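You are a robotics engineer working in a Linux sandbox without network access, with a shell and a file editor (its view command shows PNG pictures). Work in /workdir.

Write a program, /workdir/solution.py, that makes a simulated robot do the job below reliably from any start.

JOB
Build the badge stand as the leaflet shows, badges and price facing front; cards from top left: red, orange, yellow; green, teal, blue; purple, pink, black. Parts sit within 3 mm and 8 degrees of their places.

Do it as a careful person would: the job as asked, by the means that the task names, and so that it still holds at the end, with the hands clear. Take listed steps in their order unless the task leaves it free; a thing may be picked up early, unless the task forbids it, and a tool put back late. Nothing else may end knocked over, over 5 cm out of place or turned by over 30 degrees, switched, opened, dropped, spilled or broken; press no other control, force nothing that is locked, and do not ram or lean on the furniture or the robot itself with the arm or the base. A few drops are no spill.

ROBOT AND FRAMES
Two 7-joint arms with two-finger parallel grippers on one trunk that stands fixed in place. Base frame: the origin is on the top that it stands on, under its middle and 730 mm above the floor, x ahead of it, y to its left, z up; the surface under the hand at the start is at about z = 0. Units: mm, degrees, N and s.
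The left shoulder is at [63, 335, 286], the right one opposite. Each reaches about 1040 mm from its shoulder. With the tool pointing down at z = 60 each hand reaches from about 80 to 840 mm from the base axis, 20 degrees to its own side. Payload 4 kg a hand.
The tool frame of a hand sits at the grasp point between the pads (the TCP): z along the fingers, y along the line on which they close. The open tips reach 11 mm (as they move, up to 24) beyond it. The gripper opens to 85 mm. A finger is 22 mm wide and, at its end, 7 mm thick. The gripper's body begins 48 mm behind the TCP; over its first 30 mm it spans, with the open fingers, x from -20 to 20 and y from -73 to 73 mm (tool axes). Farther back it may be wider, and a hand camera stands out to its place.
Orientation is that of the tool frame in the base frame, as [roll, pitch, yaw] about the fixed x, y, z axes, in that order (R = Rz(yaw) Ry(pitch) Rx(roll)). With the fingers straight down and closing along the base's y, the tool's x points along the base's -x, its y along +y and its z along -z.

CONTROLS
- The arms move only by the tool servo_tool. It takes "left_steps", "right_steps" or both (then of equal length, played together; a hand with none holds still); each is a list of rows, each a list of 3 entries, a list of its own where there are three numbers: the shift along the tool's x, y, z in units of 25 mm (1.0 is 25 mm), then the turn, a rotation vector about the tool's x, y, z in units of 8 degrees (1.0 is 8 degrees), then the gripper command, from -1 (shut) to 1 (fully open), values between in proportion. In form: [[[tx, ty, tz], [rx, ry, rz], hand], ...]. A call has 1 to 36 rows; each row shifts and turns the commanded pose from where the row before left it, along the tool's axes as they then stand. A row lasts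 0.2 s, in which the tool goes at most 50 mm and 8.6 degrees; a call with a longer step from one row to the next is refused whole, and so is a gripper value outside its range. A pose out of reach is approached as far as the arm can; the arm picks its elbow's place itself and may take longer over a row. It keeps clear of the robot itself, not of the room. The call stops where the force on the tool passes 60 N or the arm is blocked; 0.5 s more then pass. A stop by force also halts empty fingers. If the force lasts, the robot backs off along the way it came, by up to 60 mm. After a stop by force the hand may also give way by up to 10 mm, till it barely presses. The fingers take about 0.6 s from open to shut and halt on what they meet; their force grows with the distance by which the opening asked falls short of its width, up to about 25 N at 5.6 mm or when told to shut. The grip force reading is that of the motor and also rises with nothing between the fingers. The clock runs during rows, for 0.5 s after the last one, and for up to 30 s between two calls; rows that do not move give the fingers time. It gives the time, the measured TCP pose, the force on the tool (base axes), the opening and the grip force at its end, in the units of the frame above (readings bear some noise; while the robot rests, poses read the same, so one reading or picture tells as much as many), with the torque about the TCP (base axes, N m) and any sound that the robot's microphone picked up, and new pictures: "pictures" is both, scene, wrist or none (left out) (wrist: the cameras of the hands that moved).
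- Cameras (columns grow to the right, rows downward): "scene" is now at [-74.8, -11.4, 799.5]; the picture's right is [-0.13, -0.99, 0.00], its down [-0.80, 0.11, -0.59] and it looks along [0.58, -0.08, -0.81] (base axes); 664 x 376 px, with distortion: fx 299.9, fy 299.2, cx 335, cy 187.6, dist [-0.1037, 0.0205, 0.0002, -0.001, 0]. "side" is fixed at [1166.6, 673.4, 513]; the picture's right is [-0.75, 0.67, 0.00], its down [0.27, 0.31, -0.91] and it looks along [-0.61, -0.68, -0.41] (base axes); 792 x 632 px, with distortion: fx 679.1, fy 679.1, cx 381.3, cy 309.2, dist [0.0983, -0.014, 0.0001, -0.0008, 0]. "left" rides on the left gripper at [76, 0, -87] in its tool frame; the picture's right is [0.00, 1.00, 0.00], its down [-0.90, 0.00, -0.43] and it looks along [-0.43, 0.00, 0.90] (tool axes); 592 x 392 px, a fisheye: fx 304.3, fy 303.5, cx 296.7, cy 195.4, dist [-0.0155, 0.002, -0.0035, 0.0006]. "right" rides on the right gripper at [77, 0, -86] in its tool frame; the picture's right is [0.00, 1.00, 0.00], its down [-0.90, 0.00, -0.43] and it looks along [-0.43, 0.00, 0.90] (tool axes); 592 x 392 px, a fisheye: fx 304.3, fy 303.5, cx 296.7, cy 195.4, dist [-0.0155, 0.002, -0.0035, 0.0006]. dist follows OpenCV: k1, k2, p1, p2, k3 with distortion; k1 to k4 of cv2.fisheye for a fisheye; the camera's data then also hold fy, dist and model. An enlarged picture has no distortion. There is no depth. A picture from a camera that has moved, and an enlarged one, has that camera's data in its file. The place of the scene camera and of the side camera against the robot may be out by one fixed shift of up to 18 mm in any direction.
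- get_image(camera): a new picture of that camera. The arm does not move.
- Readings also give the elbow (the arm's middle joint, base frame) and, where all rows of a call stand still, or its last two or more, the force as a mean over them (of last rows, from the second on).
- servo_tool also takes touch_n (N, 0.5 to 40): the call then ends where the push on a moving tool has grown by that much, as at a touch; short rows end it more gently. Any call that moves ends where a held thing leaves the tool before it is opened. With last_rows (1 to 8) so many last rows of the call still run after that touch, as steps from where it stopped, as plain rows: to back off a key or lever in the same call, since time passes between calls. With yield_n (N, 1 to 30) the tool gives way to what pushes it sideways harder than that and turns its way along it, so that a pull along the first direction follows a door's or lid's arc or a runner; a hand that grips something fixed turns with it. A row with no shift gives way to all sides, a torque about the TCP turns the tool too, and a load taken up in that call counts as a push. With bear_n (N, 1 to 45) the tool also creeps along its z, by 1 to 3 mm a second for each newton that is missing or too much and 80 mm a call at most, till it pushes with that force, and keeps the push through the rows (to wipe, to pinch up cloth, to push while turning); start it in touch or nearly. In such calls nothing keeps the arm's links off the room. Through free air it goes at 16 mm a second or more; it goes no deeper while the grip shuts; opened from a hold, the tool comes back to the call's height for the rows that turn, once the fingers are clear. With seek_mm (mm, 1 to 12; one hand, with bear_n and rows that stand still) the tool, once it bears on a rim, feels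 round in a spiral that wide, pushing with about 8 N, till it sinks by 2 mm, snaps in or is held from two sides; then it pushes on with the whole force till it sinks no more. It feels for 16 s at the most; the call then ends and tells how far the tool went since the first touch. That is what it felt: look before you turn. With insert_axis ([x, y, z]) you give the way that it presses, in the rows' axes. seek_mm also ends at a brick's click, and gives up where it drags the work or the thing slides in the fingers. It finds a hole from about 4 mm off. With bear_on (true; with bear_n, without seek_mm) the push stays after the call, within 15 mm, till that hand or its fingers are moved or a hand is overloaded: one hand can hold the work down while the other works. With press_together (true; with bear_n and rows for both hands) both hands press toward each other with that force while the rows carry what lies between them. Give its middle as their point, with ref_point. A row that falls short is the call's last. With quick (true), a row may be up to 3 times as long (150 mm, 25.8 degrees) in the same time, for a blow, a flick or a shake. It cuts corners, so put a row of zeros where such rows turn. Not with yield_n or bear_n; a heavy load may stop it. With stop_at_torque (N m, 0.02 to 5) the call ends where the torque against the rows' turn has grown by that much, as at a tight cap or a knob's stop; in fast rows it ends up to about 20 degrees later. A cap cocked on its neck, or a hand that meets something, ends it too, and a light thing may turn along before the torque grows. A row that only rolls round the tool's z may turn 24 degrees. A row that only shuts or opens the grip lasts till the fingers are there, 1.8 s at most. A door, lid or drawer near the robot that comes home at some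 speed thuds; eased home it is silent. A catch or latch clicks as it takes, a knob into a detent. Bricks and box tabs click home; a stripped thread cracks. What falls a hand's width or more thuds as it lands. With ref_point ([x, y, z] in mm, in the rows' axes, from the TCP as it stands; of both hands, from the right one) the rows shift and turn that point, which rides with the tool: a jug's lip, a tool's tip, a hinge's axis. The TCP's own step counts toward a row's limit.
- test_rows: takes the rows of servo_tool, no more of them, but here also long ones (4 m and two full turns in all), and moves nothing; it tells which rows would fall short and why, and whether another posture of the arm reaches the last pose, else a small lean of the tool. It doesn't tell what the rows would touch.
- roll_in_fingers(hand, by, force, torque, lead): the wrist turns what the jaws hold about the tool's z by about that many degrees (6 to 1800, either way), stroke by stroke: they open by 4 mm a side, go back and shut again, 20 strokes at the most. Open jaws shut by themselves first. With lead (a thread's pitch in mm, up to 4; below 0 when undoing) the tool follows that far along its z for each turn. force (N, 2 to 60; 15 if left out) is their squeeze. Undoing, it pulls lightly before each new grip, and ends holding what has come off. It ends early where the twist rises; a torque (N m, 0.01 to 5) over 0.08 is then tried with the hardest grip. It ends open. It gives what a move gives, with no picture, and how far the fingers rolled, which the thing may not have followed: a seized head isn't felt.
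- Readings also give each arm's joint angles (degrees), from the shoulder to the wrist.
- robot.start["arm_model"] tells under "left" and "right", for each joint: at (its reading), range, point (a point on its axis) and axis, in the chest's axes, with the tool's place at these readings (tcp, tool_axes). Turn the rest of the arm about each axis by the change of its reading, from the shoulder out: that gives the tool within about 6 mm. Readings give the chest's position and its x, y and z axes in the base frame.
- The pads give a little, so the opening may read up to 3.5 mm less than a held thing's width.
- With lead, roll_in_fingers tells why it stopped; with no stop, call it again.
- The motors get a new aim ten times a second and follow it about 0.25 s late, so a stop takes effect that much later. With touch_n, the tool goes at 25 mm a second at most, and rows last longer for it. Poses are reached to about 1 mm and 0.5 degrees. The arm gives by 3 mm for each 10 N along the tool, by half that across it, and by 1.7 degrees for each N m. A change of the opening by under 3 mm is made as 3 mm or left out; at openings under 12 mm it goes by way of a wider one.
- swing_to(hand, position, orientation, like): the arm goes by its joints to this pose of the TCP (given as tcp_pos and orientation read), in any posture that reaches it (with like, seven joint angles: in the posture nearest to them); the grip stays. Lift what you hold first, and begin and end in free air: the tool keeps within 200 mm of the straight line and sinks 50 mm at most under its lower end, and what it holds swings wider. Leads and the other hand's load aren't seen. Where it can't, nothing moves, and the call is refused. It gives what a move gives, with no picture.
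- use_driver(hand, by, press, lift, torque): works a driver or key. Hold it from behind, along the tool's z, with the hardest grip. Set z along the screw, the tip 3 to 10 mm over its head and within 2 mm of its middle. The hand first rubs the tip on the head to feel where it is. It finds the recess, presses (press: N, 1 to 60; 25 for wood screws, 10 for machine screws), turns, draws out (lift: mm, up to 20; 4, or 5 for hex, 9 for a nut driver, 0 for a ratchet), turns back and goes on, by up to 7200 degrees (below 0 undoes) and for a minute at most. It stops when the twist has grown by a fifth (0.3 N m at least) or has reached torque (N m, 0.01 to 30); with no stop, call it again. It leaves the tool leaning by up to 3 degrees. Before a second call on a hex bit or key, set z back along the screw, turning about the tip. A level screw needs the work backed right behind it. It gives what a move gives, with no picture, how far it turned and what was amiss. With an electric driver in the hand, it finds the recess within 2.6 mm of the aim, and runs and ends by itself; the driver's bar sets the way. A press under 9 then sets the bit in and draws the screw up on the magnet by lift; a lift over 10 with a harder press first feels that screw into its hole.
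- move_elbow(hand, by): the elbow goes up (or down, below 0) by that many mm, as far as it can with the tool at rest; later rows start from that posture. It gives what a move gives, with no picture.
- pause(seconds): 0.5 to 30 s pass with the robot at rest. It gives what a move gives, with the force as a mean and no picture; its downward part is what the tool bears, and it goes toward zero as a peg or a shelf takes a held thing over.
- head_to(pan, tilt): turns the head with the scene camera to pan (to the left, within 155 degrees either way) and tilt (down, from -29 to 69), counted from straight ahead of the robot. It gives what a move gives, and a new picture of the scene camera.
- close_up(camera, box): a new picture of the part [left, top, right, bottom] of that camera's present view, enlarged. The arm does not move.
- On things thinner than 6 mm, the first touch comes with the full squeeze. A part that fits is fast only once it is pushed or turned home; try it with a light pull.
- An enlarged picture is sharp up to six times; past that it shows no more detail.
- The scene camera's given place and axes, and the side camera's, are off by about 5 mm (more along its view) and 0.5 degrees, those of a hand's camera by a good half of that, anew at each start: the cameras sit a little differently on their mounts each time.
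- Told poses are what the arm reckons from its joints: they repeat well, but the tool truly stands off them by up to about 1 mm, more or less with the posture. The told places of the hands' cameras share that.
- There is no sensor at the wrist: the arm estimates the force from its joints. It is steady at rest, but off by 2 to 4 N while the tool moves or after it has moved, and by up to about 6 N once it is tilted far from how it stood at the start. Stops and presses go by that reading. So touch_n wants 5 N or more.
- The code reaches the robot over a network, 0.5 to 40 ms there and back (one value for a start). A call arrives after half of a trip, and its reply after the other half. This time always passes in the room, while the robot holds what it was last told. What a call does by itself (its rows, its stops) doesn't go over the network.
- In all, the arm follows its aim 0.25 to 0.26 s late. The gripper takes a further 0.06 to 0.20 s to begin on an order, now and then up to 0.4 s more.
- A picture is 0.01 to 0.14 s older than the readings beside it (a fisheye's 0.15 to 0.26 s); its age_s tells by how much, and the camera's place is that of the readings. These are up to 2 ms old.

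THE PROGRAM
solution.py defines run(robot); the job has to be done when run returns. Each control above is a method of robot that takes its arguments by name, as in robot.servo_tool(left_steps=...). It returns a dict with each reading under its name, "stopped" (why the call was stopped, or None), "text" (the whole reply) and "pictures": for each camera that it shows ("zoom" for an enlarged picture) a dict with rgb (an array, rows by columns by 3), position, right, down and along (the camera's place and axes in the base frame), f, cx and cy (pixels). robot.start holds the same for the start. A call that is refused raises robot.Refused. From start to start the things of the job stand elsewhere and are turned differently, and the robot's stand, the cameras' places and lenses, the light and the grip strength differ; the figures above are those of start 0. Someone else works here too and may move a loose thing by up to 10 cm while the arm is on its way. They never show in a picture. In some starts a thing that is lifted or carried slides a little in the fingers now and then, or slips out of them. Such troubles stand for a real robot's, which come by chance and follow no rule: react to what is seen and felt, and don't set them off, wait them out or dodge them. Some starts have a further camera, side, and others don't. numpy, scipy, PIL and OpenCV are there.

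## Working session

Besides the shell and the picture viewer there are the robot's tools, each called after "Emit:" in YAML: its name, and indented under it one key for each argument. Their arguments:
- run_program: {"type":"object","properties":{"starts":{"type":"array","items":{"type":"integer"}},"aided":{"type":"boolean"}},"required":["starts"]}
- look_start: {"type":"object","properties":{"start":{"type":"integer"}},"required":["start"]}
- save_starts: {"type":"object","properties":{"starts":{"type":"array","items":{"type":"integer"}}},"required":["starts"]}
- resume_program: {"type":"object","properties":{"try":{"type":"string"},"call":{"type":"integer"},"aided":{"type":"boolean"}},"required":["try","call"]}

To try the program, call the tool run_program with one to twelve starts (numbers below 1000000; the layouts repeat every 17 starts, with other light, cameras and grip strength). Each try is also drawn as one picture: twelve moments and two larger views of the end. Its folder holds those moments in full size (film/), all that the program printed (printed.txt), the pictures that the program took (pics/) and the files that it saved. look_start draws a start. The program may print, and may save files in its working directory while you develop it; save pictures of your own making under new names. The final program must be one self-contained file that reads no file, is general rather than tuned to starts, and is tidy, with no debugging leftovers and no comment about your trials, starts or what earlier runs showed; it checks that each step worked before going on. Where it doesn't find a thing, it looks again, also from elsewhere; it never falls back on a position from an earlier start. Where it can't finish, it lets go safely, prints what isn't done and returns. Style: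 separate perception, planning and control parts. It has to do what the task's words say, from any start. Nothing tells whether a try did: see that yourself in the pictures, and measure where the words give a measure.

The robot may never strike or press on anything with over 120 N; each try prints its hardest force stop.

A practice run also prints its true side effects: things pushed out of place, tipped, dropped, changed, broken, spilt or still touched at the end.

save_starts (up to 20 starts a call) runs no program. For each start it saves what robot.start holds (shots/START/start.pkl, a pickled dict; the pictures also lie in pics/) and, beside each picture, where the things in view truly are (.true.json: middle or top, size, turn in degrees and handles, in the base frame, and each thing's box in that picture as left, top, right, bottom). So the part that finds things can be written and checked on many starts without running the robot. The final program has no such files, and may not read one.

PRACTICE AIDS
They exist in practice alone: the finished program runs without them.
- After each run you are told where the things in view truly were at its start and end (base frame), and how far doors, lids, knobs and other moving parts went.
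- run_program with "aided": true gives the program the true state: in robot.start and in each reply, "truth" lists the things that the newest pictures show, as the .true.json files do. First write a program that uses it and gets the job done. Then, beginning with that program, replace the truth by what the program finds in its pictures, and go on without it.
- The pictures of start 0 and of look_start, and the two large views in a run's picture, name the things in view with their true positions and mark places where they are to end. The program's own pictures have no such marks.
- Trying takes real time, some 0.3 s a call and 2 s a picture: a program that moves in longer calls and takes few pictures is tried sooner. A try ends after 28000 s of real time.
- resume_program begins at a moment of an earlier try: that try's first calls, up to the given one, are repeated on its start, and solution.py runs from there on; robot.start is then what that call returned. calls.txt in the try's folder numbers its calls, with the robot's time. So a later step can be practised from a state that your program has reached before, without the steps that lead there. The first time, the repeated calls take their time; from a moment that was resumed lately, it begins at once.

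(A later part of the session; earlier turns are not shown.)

Emit:
run_program:
  starts: [64,65,66,67,68,69]
  aided: true

```text
start 64: the program ran to its end; ended at 2670 s after 957 calls; force stops 0; side effects: none; picture: runs/029_start64/film.png
truly, at the start (base frame, mm): stepped cheek middle [725.0, -45.0, 57.0], turned 90.0 degrees; stepped cheek middle [725.0, 125.0, 57.0], turned 90.0 degrees; plain rail middle [575.0, -157.0, 20.0], turned 180.0 degrees; plain rail middle [575.0, -267.0, 20.0], turned 180.0 degrees; drilled rail middle [575.0, -212.0, 20.0], turned 180.0 degrees; dowel post middle [725.0, 255.0, 61.0], turned 90.0 degrees; dowel post middle [725.0, 325.0, 61.0], turned 90.0 degrees; header sign middle [761.0, -144.0, 30.0], turned 91.0 degrees; price slate middle [660.0, 320.0, 25.0], turned 90.0 degrees; red badge card middle [563.0, 220.0, 44.0], turned 90.0 degrees; orange badge card middle [663.0, 220.0, 44.0], turned 90.0 degrees; yellow badge card middle [463.0, 320.0, 44.0], turned 90.0 degrees; green badge card middle [613.0, 220.0, 44.0], turned 90.0 degrees; teal badge card middle [513.0, 220.0, 44.0], turned 90.0 degrees; blue badge card middle [513.0, 320.0, 44.0], turned 90.0 degrees; purple badge card middle [463.0, 220.0, 44.0], turned 90.0 degrees
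truly, at the end (base frame, mm): stepped cheek middle [560.0, -83.0, 66.0], turned -180.0 degrees; stepped cheek middle [561.0, 113.0, 66.0], turned 180.0 degrees; plain rail middle [606.0, 15.0, 53.0], turned 90.0 degrees; plain rail middle [560.0, 15.0, 83.0], turned 90.0 degrees; drilled rail middle [514.0, 15.0, 113.0], turned -90.0 degrees; dowel post middle [515.0, 129.0, 160.0], turned 89.0 degrees; dowel post middle [514.0, -99.0, 160.0], turned 90.0 degrees; header sign middle [514.0, 14.0, 217.0], turned 90.0 degrees; price slate middle [645.0, 15.0, 36.0], turned 90.0 degrees; red badge card middle [520.0, -47.0, 148.0], turned 90.0 degrees; orange badge card middle [520.0, 16.0, 148.0], turned 90.0 degrees; yellow badge card middle [520.0, 76.0, 148.0], turned 90.0 degrees; green badge card middle [565.0, -48.0, 118.0], turned 90.0 degrees; teal badge card middle [566.0, 14.0, 118.0], turned 90.0 degrees; blue badge card middle [560.0, 65.0, 32.0], turned 90.0 degrees; purple badge card middle [612.0, -47.0, 88.0], turned 90.0 degrees
the yellow card was dropped for practice; looking for it
the yellow card had to be shifted; looking for it
the yellow card had to be shifted; looking for it
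the yellow card had to be shifted; looking for it
the yellow card had to be shifted; looking for it
the blue card was dropped for practice; looking for it
the blue card had to be shifted; looking for it
there is no grip for the blue card
there is no grip for the blue card
there is no grip for the blue card
the pink card was dropped for practice; looking for it
there is no grip for the blue card
there is no grip for the blue card
there is no grip for the blue card
not done: blue card

start 65: the program ran to its end; ended at 1237 s after 616 calls; force stops 0; side effects: none; picture: runs/029_start65/film.png
truly, at the start (base frame, mm): stepped cheek middle [675.0, -45.0, 57.0], turned 90.0 degrees; stepped cheek middle [675.0, 125.0, 57.0], turned 90.0 degrees; plain rail middle [568.0, -155.0, 20.0], turned -178.0 degrees; plain rail middle [548.0, -253.0, 20.0], turned -178.0 degrees; drilled rail middle [525.0, -212.0, 20.0], turned 180.0 degrees; dowel post middle [675.0, 255.0, 61.0], turned 90.0 degrees; dowel post middle [675.0, 325.0, 61.0], turned 90.0 degrees; header sign middle [487.0, -352.0, 30.0], turned 0.0 degrees; price slate middle [610.0, 320.0, 25.0], turned 90.0 degrees; red badge card middle [513.0, 220.0, 44.0], turned 90.0 degrees; orange badge card middle [613.0, 220.0, 44.0], turned 90.0 degrees; yellow badge card middle [413.0, 320.0, 44.0], turned 90.0 degrees; green badge card middle [563.0, 220.0, 44.0], turned 90.0 degrees; teal badge card middle [463.0, 220.0, 44.0], turned 90.0 degrees; blue badge card middle [463.0, 320.0, 44.0], turned 90.0 degrees; purple badge card middle [413.0, 220.0, 44.0], turned 90.0 degrees
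truly, at the end (base frame, mm): stepped cheek middle [510.0, 113.0, 66.0], turned 180.0 degrees; stepped cheek middle [511.0, -83.0, 66.0], turned -180.0 degrees; plain rail middle [556.0, 14.0, 53.0], turned -90.0 degrees; plain rail middle [510.0, 14.0, 83.0], turned -90.0 degrees; drilled rail middle [464.0, 15.0, 113.0], turned 90.0 degrees; dowel post middle [463.0, 129.0, 160.0], turned 90.0 degrees; dowel post middle [464.0, -99.0, 160.0], turned 107.0 degrees; header sign middle [464.0, 15.0, 217.0], turned -90.0 degrees; price slate middle [595.0, 16.0, 36.0], turned 90.0 degrees; red badge card middle [470.0, -47.0, 148.0], turned 90.0 degrees; orange badge card middle [469.0, 14.0, 148.0], turned 90.0 degrees; yellow badge card middle [469.0, 78.0, 148.0], turned 90.0 degrees; green badge card middle [516.0, -47.0, 118.0], turned 90.0 degrees; teal badge card middle [515.0, 15.0, 118.0], turned 90.0 degrees; blue badge card middle [515.0, 76.0, 118.0], turned 90.0 degrees; purple badge card middle [562.0, -48.0, 88.0], turned 90.0 degrees
the cheek slipped out of the fingers; looking for it
the plain rail slipped out of the fingers; looking for it
the stand is built

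start 66: the program ran to its end; ended at 1766 s after 756 calls; force stops 0; side effects: none; picture: runs/029_start66/film.png
truly, at the start (base frame, mm): stepped cheek middle [775.0, -45.0, 57.0], turned 90.0 degrees; stepped cheek middle [775.0, 125.0, 57.0], turned 90.0 degrees; plain rail middle [710.0, -366.0, 11.0], turned 0.0 degrees; plain rail middle [625.0, -267.0, 20.0], turned 180.0 degrees; drilled rail middle [625.0, -212.0, 20.0], turned 180.0 degrees; dowel post middle [775.0, 255.0, 61.0], turned 90.0 degrees; dowel post middle [775.0, 325.0, 61.0], turned 90.0 degrees; header sign middle [625.0, -322.0, 30.0], turned 180.0 degrees; price slate middle [710.0, 320.0, 25.0], turned 90.0 degrees; red badge card middle [613.0, 220.0, 44.0], turned 90.0 degrees; orange badge card middle [713.0, 220.0, 44.0], turned 90.0 degrees; yellow badge card middle [513.0, 320.0, 44.0], turned 90.0 degrees; green badge card middle [663.0, 220.0, 44.0], turned 90.0 degrees; teal badge card middle [563.0, 220.0, 44.0], turned 90.0 degrees; blue badge card middle [563.0, 320.0, 44.0], turned 90.0 degrees; purple badge card middle [513.0, 220.0, 44.0], turned 90.0 degrees
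truly, at the end (base frame, mm): stepped cheek middle [610.0, -83.0, 66.0], turned -180.0 degrees; stepped cheek middle [611.0, 113.0, 66.0], turned 180.0 degrees; plain rail middle [610.0, 15.0, 83.0], turned -90.0 degrees; plain rail middle [656.0, 15.0, 53.0], turned -90.0 degrees; drilled rail middle [564.0, 15.0, 113.0], turned -90.0 degrees; dowel post middle [565.0, 129.0, 160.0], turned 89.0 degrees; dowel post middle [564.0, -99.0, 160.0], turned 90.0 degrees; header sign middle [564.0, 15.0, 217.0], turned -90.0 degrees; price slate middle [695.0, 14.0, 36.0], turned 90.0 degrees; red badge card middle [570.0, -47.0, 148.0], turned 90.0 degrees; orange badge card middle [570.0, 15.0, 148.0], turned 90.0 degrees; yellow badge card middle [570.0, 77.0, 148.0], turned 90.0 degrees; green badge card middle [615.0, -46.0, 118.0], turned 90.0 degrees; teal badge card middle [616.0, 14.0, 118.0], turned 90.0 degrees; blue badge card middle [616.0, 77.0, 118.0], turned 90.0 degrees; purple badge card middle [661.0, -47.0, 88.0], turned 90.0 degrees
the plain rail is in the fingers' way; looking for it
the plain rail is in the fingers' way; looking for it
the plain rail is in the fingers' way; looking for it
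the plain rail is in the fingers' way; looking for it
the red card slipped out of the fingers; looking for it
there is no grip for the red card
there is no grip for the red card
there is no grip for the red card
the header is not where it was; looking for it
the stand is built

start 67: the program ran to its end; ended at 2954 s after 1096 calls; force stops 0; side effects: none; picture: runs/029_start67/film.png
truly, at the start (base frame, mm): stepped cheek middle [725.0, -45.0, 57.0], turned 90.0 degrees; stepped cheek middle [725.0, 125.0, 57.0], turned 90.0 degrees; plain rail middle [575.0, -157.0, 20.0], turned 180.0 degrees; plain rail middle [626.0, -263.0, 20.0], turned -6.0 degrees; drilled rail middle [575.0, -212.0, 20.0], turned 180.0 degrees; dowel post middle [725.0, 255.0, 61.0], turned 90.0 degrees; dowel post middle [725.0, 325.0, 61.0], turned 90.0 degrees; header sign middle [575.0, -322.0, 30.0], turned 180.0 degrees; price slate middle [660.0, 320.0, 25.0], turned 90.0 degrees; red badge card middle [563.0, 220.0, 44.0], turned 90.0 degrees; orange badge card middle [663.0, 220.0, 44.0], turned 90.0 degrees; yellow badge card middle [463.0, 320.0, 44.0], turned 90.0 degrees; green badge card middle [613.0, 220.0, 44.0], turned 90.0 degrees; teal badge card middle [513.0, 220.0, 44.0], turned 90.0 degrees; blue badge card middle [513.0, 320.0, 44.0], turned 90.0 degrees; purple badge card middle [463.0, 220.0, 44.0], turned 90.0 degrees
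truly, at the end (base frame, mm): stepped cheek middle [560.0, -83.0, 66.0], turned 180.0 degrees; stepped cheek middle [560.0, 113.0, 66.0], turned 180.0 degrees; plain rail middle [607.0, 15.0, 53.0], turned -90.0 degrees; plain rail middle [561.0, 15.0, 83.0], turned 90.0 degrees; drilled rail middle [514.0, 15.0, 113.0], turned -90.0 degrees; dowel post middle [514.0, -99.0, 160.0], turned -169.0 degrees; dowel post middle [533.0, 135.0, 81.0], turned 89.0 degrees; header sign middle [575.0, -322.0, 30.0], turned -180.0 degrees; price slate middle [645.0, 16.0, 36.0], turned 90.0 degrees; red badge card middle [542.0, 2.0, 55.0], turned 178.0 degrees; orange badge card middle [520.0, 15.0, 148.0], turned 90.0 degrees; yellow badge card middle [487.0, 53.0, 32.0], turned 46.0 degrees; green badge card middle [566.0, -47.0, 118.0], turned 90.0 degrees; teal badge card middle [567.0, 15.0, 118.0], turned 90.0 degrees; blue badge card middle [534.0, 75.0, 63.0], turned 97.0 degrees; purple badge card middle [612.0, -46.0, 88.0], turned 90.0 degrees
the plain rail is not where it was; looking for it
the red card was dropped for practice; looking for it
the red card had to be shifted; looking for it
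the red card had to be shifted; looking for it
there is no grip for the red card
the yellow card was dropped for practice; looking for it
the yellow card had to be shifted; looking for it
the yellow card is not to be seen
there is no grip for the red card
there is no grip for the yellow card
there is no grip for the red card
there is no grip for the yellow card
the teal card was dropped for practice; looking for it
the blue card was dropped for practice; looking for it
the blue card had to be shifted; looking for it
the blue card is not to be seen
there is no grip for the red card
there is no grip for the yellow card
there is no grip for the blue card
there is no grip for the red card
there is no grip for the yellow card
there is no grip for the blue card
there is no grip for the yellow card
there is no grip for the blue card
there is no grip for the blue card
the dowel was dropped for practice; looking for it
the dowel was dropped for practice; looking for it
the dowel is not to be seen
there is no grip for the blue card
there is no grip for the right dowel
there is no grip for the right dowel
there is no grip for the right dowel
there is no grip for the right dowel
there is no grip for the right dowel
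not done: red card, yellow card, blue card, right dowel, header

start 68: the program ran to its end; ended at 3342 s after 1194 calls; force stops 0; side effects: none; picture: runs/029_start68/film.png
truly, at the start (base frame, mm): stepped cheek middle [725.0, -45.0, 57.0], turned 90.0 degrees; stepped cheek middle [725.0, 125.0, 57.0], turned 90.0 degrees; plain rail middle [575.0, -157.0, 20.0], turned 180.0 degrees; plain rail middle [575.0, -267.0, 20.0], turned 180.0 degrees; drilled rail middle [575.0, -212.0, 20.0], turned 180.0 degrees; dowel post middle [725.0, 255.0, 61.0], turned 90.0 degrees; dowel post middle [725.0, 325.0, 61.0], turned 90.0 degrees; header sign middle [575.0, -322.0, 30.0], turned 180.0 degrees; price slate middle [660.0, 320.0, 25.0], turned 90.0 degrees; red badge card middle [563.0, 220.0, 44.0], turned 90.0 degrees; orange badge card middle [663.0, 220.0, 44.0], turned 90.0 degrees; yellow badge card middle [463.0, 320.0, 44.0], turned 90.0 degrees; green badge card middle [613.0, 220.0, 44.0], turned 90.0 degrees; teal badge card middle [513.0, 220.0, 44.0], turned 90.0 degrees; blue badge card middle [513.0, 320.0, 44.0], turned 90.0 degrees; purple badge card middle [463.0, 220.0, 44.0], turned 90.0 degrees
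truly, at the end (base frame, mm): stepped cheek middle [560.0, 113.0, 66.0], turned 180.0 degrees; stepped cheek middle [560.0, -84.0, 66.0], turned 180.0 degrees; plain rail middle [606.0, 14.0, 53.0], turned 90.0 degrees; plain rail middle [560.0, 15.0, 83.0], turned 90.0 degrees; drilled rail middle [514.0, 14.0, 113.0], turned -90.0 degrees; dowel post middle [515.0, 128.0, 160.0], turned 90.0 degrees; dowel post middle [514.0, -100.0, 160.0], turned 90.0 degrees; header sign middle [515.0, 15.0, 217.0], turned -90.0 degrees; price slate middle [645.0, 14.0, 36.0], turned 90.0 degrees; red badge card middle [520.0, -48.0, 148.0], turned 90.0 degrees; orange badge card middle [533.0, 68.0, 32.0], turned -163.0 degrees; yellow badge card middle [520.0, 76.0, 148.0], turned 90.0 degrees; green badge card middle [565.0, -48.0, 118.0], turned 90.0 degrees; teal badge card middle [566.0, 15.0, 118.0], turned 90.0 degrees; blue badge card middle [546.0, 77.0, 70.0], turned 90.0 degrees; purple badge card middle [612.0, -48.0, 88.0], turned 90.0 degrees
the plain rail slipped out of the fingers; looking for it
the plain rail slipped out of the fingers; looking for it
the orange card was dropped for practice; looking for it
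the orange card had to be shifted; looking for it
the orange card had to be shifted; looking for it
the orange card had to be shifted; looking for it
the orange card had to be shifted; looking for it
the orange card had to be shifted; looking for it
there is no grip for the orange card
there is no grip for the orange card
the blue card was dropped for practice; looking for it
the blue card is not to be seen
there is no grip for the blue card
there is no grip for the blue card
the purple card was dropped for practice; looking for it
the pink card was dropped for practice; looking for it
the pink card could not be passed on; looking for it
there is no grip for the blue card
there is no grip for the blue card
there is no grip for the blue card
there is no grip for the blue card
not done: orange card, blue card

start 69: the program ran to its end; ended at 6160 s after 2067 calls; force stops 0; side effects: wb purple on the floor; picture: runs/029_start69/film.png
truly, at the start (base frame, mm): stepped cheek middle [725.0, -45.0, 57.0], turned 90.0 degrees; stepped cheek middle [725.0, 125.0, 57.0], turned 90.0 degrees; plain rail middle [575.0, -157.0, 20.0], turned 180.0 degrees; plain rail middle [575.0, -267.0, 20.0], turned 180.0 degrees; drilled rail middle [575.0, -212.0, 20.0], turned 180.0 degrees; dowel post middle [725.0, 255.0, 61.0], turned 90.0 degrees; dowel post middle [725.0, 325.0, 61.0], turned 90.0 degrees; header sign middle [575.0, -322.0, 30.0], turned 180.0 degrees; price slate middle [660.0, 320.0, 25.0], turned 90.0 degrees; red badge card middle [563.0, 220.0, 44.0], turned 90.0 degrees; orange badge card middle [663.0, 220.0, 44.0], turned 90.0 degrees; yellow badge card middle [463.0, 320.0, 44.0], turned 90.0 degrees; green badge card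 middle [613.0, 220.0, 44.0], turned 90.0 degrees; teal badge card middle [513.0, 220.0, 44.0], turned 90.0 degrees; blue badge card middle [513.0, 320.0, 44.0], turned 90.0 degrees; purple badge card middle [463.0, 220.0, 44.0], turned 90.0 degrees
truly, at the end (base frame, mm): stepped cheek middle [556.0, 110.0, 66.0], turned -179.0 degrees; stepped cheek middle [561.0, -86.0, 66.0], turned -179.0 degrees; plain rail middle [612.0, -210.0, 20.0], turned -177.0 degrees; plain rail middle [605.0, 13.0, 53.0], turned 92.0 degrees; drilled rail middle [512.0, 11.0, 113.0], turned 91.0 degrees; dowel post middle [510.0, 125.0, 160.0], turned 92.0 degrees; dowel post middle [515.0, -103.0, 160.0], turned 93.0 degrees; header sign middle [575.0, -322.0, 30.0], turned 180.0 degrees; price slate middle [643.0, 14.0, 36.0], turned 91.0 degrees; red badge card middle [519.0, -50.0, 148.0], turned 91.0 degrees; orange badge card middle [518.0, 11.0, 148.0], turned 91.0 degrees; yellow badge card middle [516.0, 74.0, 148.0], turned 91.0 degrees; green badge card middle [673.0, -201.0, 55.0], turned -177.0 degrees; teal badge card middle [559.0, -1.0, 32.0], turned 89.0 degrees; blue badge card middle [556.0, 70.0, 32.0], turned 92.0 degrees; purple badge card middle [697.0, -1404.0, -727.0], turned 1.0 degrees
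the plain rail is not where it was; looking for it
the red card was dropped for practice; looking for it
the yellow card was dropped for practice; looking for it
the teal card was dropped for practice; looking for it
the teal card had to be shifted; looking for it
the teal card had to be shifted; looking for it
the teal card had to be shifted; looking for it
the blue card does not seem to sit right; looking for it
the plain rail could not be passed on; looking for it
the plain rail could not be passed on; looking for it
the plain rail could not be passed on; looking for it
the plain rail could not be passed on; looking for it
the plain rail could not be passed on; looking for it
the plain rail could not be passed on; looking for it
the plain rail could not be passed on; looking for it
the plain rail could not be passed on; looking for it
the purple card could not be passed on; looking for it
the purple card could not be passed on; looking for it
the purple card could not be passed on; looking for it
the purple card could not be passed on; looking for it
the purple card could not be passed on; looking for it
the purple card slipped out of the fingers; looking for it
the purple card is not to be seen
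there is no grip for the purple card
the dowel does not seem to sit right; looking for it
the dowel is not to be seen
there is no grip for the right dowel
there is no grip for the right dowel
there is no grip for the right dowel
there is no grip for the right dowel
there is no grip for the right dowel
not done: middle rail, green card, teal card, blue card, purple card, right dowel, header
```

```bash
cd /workdir; for s in 64 67 68; do echo "== $s"; grep -E "DROP|FOUND|SHOVE|stop:.*(force|block)|TROUBLE in (find|fill)" runs/029_start$s/trace.txt | grep -v "TROUBLE in fill Trouble there is no grip" | grep -B0 -E "DROP|FOUND|find|SHOVE" | uniq -f2 | cut -c1-190 | sed 's/  */ /g; s/badge card //'| head -34; done
```

```text
== 64
[236 t=432] DROP yellow card [539.95 89.5 218.34]
[270 t=556] FOUND yellow card [513.09 39.78 29.69] x [-1. 0.07 -0. ] z [-0.07 -1. 0. ] TRUE yellow [512.0, 40.0, 32.0] yaw 176.0 tilt 90 z [29.0, 35.0]
[284 t=589] SHOVE yellow card
--
[325 t=740] FOUND yellow card [513.86 39.75 29.8 ] x [-1. 0.08 -0. ] z [-0.08 -1. -0. ] TRUE yellow [513.0, 40.0, 32.0] yaw 176.0 tilt 90 z [29.0, 35.0]
[342 t=786] SHOVE yellow card
--
[387 t=942] FOUND yellow card [514.25 39.12 29.85] x [-1. 0.08 -0. ] z [-0.08 -1. -0. ] TRUE yellow [513.0, 40.0, 32.0] yaw 176.0 tilt 90 z [29.0, 35.0]
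[406 t=1007] SHOVE yellow card
--
[448 t=1169] FOUND yellow card [514.54 39.19 29.9 ] x [-1. 0.08 -0. ] z [-0.08 -1. -0. ] TRUE yellow [513.0, 40.0, 32.0] yaw 175.0 tilt 90 z [29.0, 35.0]
[464 t=1220] SHOVE yellow card
--
[503 t=1360] FOUND yellow card [497.43 23.85 29.84] x [-1. 0.08 -0. ] z [-0.08 -1. 0. ] TRUE yellow [496.0, 24.0, 32.0] yaw 176.0 tilt 90 z [29.0, 35.0]
[611 t=1602] DROP blue card [575.66 64.73 154.35]
[639 t=1696] FOUND blue card [574.12 63.36 49.19] x [ 0. 1. -0.] z [ 0.82 -0. 0.57] TRUE blue [574.0, 64.0, 47.0] yaw 90.0 tilt 56 z [25.0, 70.0]
[655 t=1739] SHOVE blue card
--
[688 t=1879] FOUND blue card [560.93 63.95 34.66] x [-0.01 -1. 0. ] z [-1. 0.01 -0. ] TRUE blue [560.0, 65.0, 32.0] yaw 90.0 tilt 90 z [29.0, 35.0]
[705 t=1930] SHOVE blue card
[737 t=2081] DROP pink card [635.33 25.56 179.94]
[766 t=2174] FOUND pink card [678.46 26.73 23.26] x [-0.02 1. 0.01] z [ 0.93 0.02 -0.36] TRUE plain rail [606.0, 15.0, 53.0] yaw 90.0 tilt 0 z [42.0, 64.0]
[849 t=2372] SHOVE blue card
== 67
[127 t=349] FOUND plain rail [ 653.45 -159.8 19.91] x [-1. -0.01 -0. ] z [-0. 0. 1.] TRUE plain rail [654.0, -161.0, 20.0] yaw -179.0 tilt 0 z [9.0, 31.0]
[249 t=532] DROP red card [536.72 -47.06 189.39]
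[281 t=645] FOUND red card [540.51 -47.65 64.64] x [-0. -1. -0.] z [-0.12 0. -0.99] TRUE red [543.0, -49.0, 64.0] yaw 90.0 tilt 7 z [28.0, 99.0]
[295 t=674] SHOVE red card
--
[338 t=826] FOUND red card [541.42 -50.45 63.94] x [-0.01 1. 0. ] z [0.15 0. 0.99] TRUE red [544.0, -52.0, 63.0] yaw 91.0 tilt 8 z [28.0, 99.0]
[352 t=860] SHOVE red card
--
[390 t=1024] FOUND red card [541. 4.41 56.83] x [-0.16 0.01 -0.99] z [ 0.1 1. -0. ] TRUE red [544.0, 3.0, 56.0] yaw 174.0 tilt 90 z [28.0, 85.0]
[405 t=1071] SHOVE red card
[439 t=1163] DROP yellow card [538.19 81.82 221.01]
[466 t=1246] FOUND yellow card [541.51 59.52 64.81] x [-0.16 -0.99 -0. ] z [-0.02 0.01 -1. ] TRUE yellow [544.0, 58.0, 64.0] yaw 81.0 tilt 1 z [29.0, 99.0]
[478 t=1274] SHOVE yellow card
--
[483 t=1318] TROUBLE in find_again Trouble the yellow card is not to be seen
--
[483 t=1318] SHOVE red card
--
[560 t=1504] DROP teal card [595.76 11.7 150.68]
[594 t=1606] FOUND teal card [652.08 11.15 34.91] x [-0.01 1. 0. ] z [1. 0.01 0. ] TRUE teal [652.0, 10.0, 32.0] yaw 90.0 tilt 90 z [29.0, 35.0]
[657 t=1761] DROP blue card [528.11 78.79 183.52]
[688 t=1863] FOUND blue card [538.22 81.2 68.76] x [ 0.01 -0.99 0.1 ] z [-0.3 -0.1 -0.95] TRUE blue [541.0, 80.0, 68.0] yaw 90.0 tilt 18 z [31.0, 105.0]
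[703 t=1907] SHOVE blue card
[708 t=1953] TROUBLE in find_again Trouble the blue card is not to be seen
--
[708 t=1953] SHOVE red card
[781 t=2111] DROP dowel [ 482.8 -102.7 236.75]
[811 t=2199] FOUND dowel [ 418.56 -101.13 12.77] x [ 0.14 -0. -0.99] z [ 0.99 -0.02 0.14] TRUE dowel post [419.0, -102.0, 13.0] yaw 91.0 tilt 98 z [-1.0, 27.0]
[861 t=2333] FOUND orange card [510.17 16.77 148.07] x [0. 1. 0.] z [-0.1 -0. 0.99] TRUE orange [513.0, 16.0, 148.0] yaw 90.0 tilt 6 z [113.0, 183.0]
[870 t=2366] DROP dowel [532.54 134.83 194.67]
[1003 t=2744] TROUBLE in find_again Trouble the dowel is not to be seen
== 68
[136 t=346] FOUND plain rail [ 576.38 -158.03 19.95] x [ 1. -0. 0.] z [-0. 0. 1.] TRUE plain rail [576.0, -157.0, 20.0] yaw 180.0 tilt 0 z [9.0, 31.0]
[179 t=459] FOUND plain rail [ 576.73 -157.58 19.88] x [ 1. 0. -0.] z [0. 0. 1.] TRUE plain rail [576.0, -157.0, 20.0] yaw -180.0 tilt 0 z [9.0, 31.0]
[315 t=662] DROP orange card [548.87 37.21 227.62]
[346 t=764] FOUND orange card [529.11 70.08 34.33] x [-1. -0.01 -0. ] z [-0.01 1. -0. ] TRUE orange [529.0, 71.0, 32.0] yaw -179.0 tilt 90 z [29.0, 35.0]
[362 t=806] SHOVE orange card
[403 t=935] FOUND orange card [528.16 71.08 34.97] x [-0.99 -0.12 0. ] z [-0.12 0.99 -0. ] TRUE orange [528.0, 72.0, 32.0] yaw -174.0 tilt 90 z [29.0, 35.0]
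[419 t=980] SHOVE orange card
--
[452 t=1088] FOUND orange card [528.42 69.91 34.69] x [-0.99 -0.17 0. ] z [-0.17 0.99 -0. ] TRUE orange [528.0, 71.0, 32.0] yaw -171.0 tilt 90 z [29.0, 35.0]
[468 t=1138] SHOVE orange card
[510 t=1298] FOUND orange card [528.9 69.21 34.69] x [-0.98 -0.2 0. ] z [-0.2 0.98 -0. ] TRUE orange [529.0, 70.0, 32.0] yaw -169.0 tilt 90 z [29.0, 35.0]
[526 t=1346] SHOVE orange card
--
[566 t=1502] FOUND orange card [530.25 68.94 34.62] x [-0.98 -0.22 0. ] z [-0.22 0.98 -0. ] TRUE orange [530.0, 69.0, 32.0] yaw -168.0 tilt 90 z [29.0, 35.0]
[580 t=1537] SHOVE orange card
--
[618 t=1677] FOUND orange card [533.28 67.25 34.67] x [-0.95 -0.3 0. ] z [-0.3 0.95 -0. ] TRUE orange [533.0, 68.0, 32.0] yaw -163.0 tilt 90 z [29.0, 35.0]
[634 t=1724] SHOVE orange card
[709 t=1913] DROP blue card [543.23 75.64 205.55]
[832 t=2378] TROUBLE in find_again Trouble the blue card is not to be seen
--
[843 t=2431] DROP purple card [594.99 -57.47 179.08]
[876 t=2549] FOUND purple card [610.58 -19.54 69.69] x [-1. 0.01 0. ] z [0.01 1. 0. ] TRUE purple [610.0, -19.0, 67.0] yaw 179.0 tilt 90 z [64.0, 70.0]
[937 t=2699] DROP pink card [594.45 -7.38 126.79]
[969 t=2810] FOUND pink card [592.42 -7.37 82.14] x [-0. 1. -0.] z [-0.06 0. 1. ] TRUE plain rail [606.0, 15.0, 53.0] yaw 90.0 tilt 0 z [42.0, 64.0]
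[1033 t=3022] FOUND pink card [ 609.45 -172.7 9.15] x [ 1. 0. -0.] z [-0. 1. 0.] TRUE stepped cheek [560.0, -84.0, 66.0] yaw 180.0 tilt 0 z [18.0, 113.0]
```

```bash
cd /workdir; wc -l src/*.py dev/*.py | tail -60; cat dev/build.sh; cat dev/tr.sh; ls runs | tail -20
```

```text
   115 src/a_geom.py
   243 src/b2_parts.py
   179 src/b_shape.py
    98 src/c2_search.py
   125 src/c2b_cloud.py
   273 src/c3_find.py
   229 src/c_fit.py
   104 src/d_kin.py
   536 src/e_plan.py
   166 src/f_control.py
   452 src/g_job.py
    20 dev/bench.py
    88 dev/dims.py
    39 dev/dims2.py
    32 dev/drops.py
    22 dev/e1.py
    18 dev/e2.py
    50 dev/e3.py
    20 dev/e4.py
     9 dev/ed.py
    18 dev/gaps.py
    34 dev/lib0.py
    46 dev/lib1.py
    11 dev/mont.py
    18 dev/rec.py
    20 dev/refit.py
    13 dev/resume.py
     6 dev/show_rec.py
     9 dev/snap.py
    10 dev/stat.py
    13 dev/t_cloud.py
    24 dev/t_find.py
    36 dev/t_find2.py
    16 dev/t_find3.py
    39 dev/t_grip2.py
    16 dev/t_hold.py
    22 dev/t_leaf.py
    49 dev/t_plan.py
    12 dev/t_rec.py
    31 dev/t_resc.py
     9 dev/t_x.py
   141 dev/trace.py
    16 dev/viz.py
    35 dev/x_cheek.py
    21 dev/x_edge.py
    39 dev/x_grip.py
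    30 dev/x_near.py
  3552 total
#!/bin/bash
cd /workdir; cat $(ls src/*.py | sort -t/ -k2,2 | python3 -c "
import sys
o='a_geom b_shape b2_parts c_fit c2_search c2b_cloud c3_find d_kin e_plan f_control g_job'.split()
have=set(l.strip() for l in sys.stdin)
print(' '.join(f'src/{n}.py' for n in o if f'src/{n}.py' in have))") "$@" > solution.py
#!/bin/bash
# tr.sh run from to
awk -v a="$2" -v b="$3" '{n=$1; gsub(/\[/,"",n); if (n+0>=a && n+0<=b) print}' /workdir/runs/$1/trace.txt | cut -c1-${4:-230}
021_start54
022_start56
022_start57
022_start58
022_start59
022_start60
022_start61
022_start62
022_start63
023_start61
024_start61
025_start61
026_start61
028_start61
029_start64
029_start65
029_start66
029_start67
029_start68
029_start69
```

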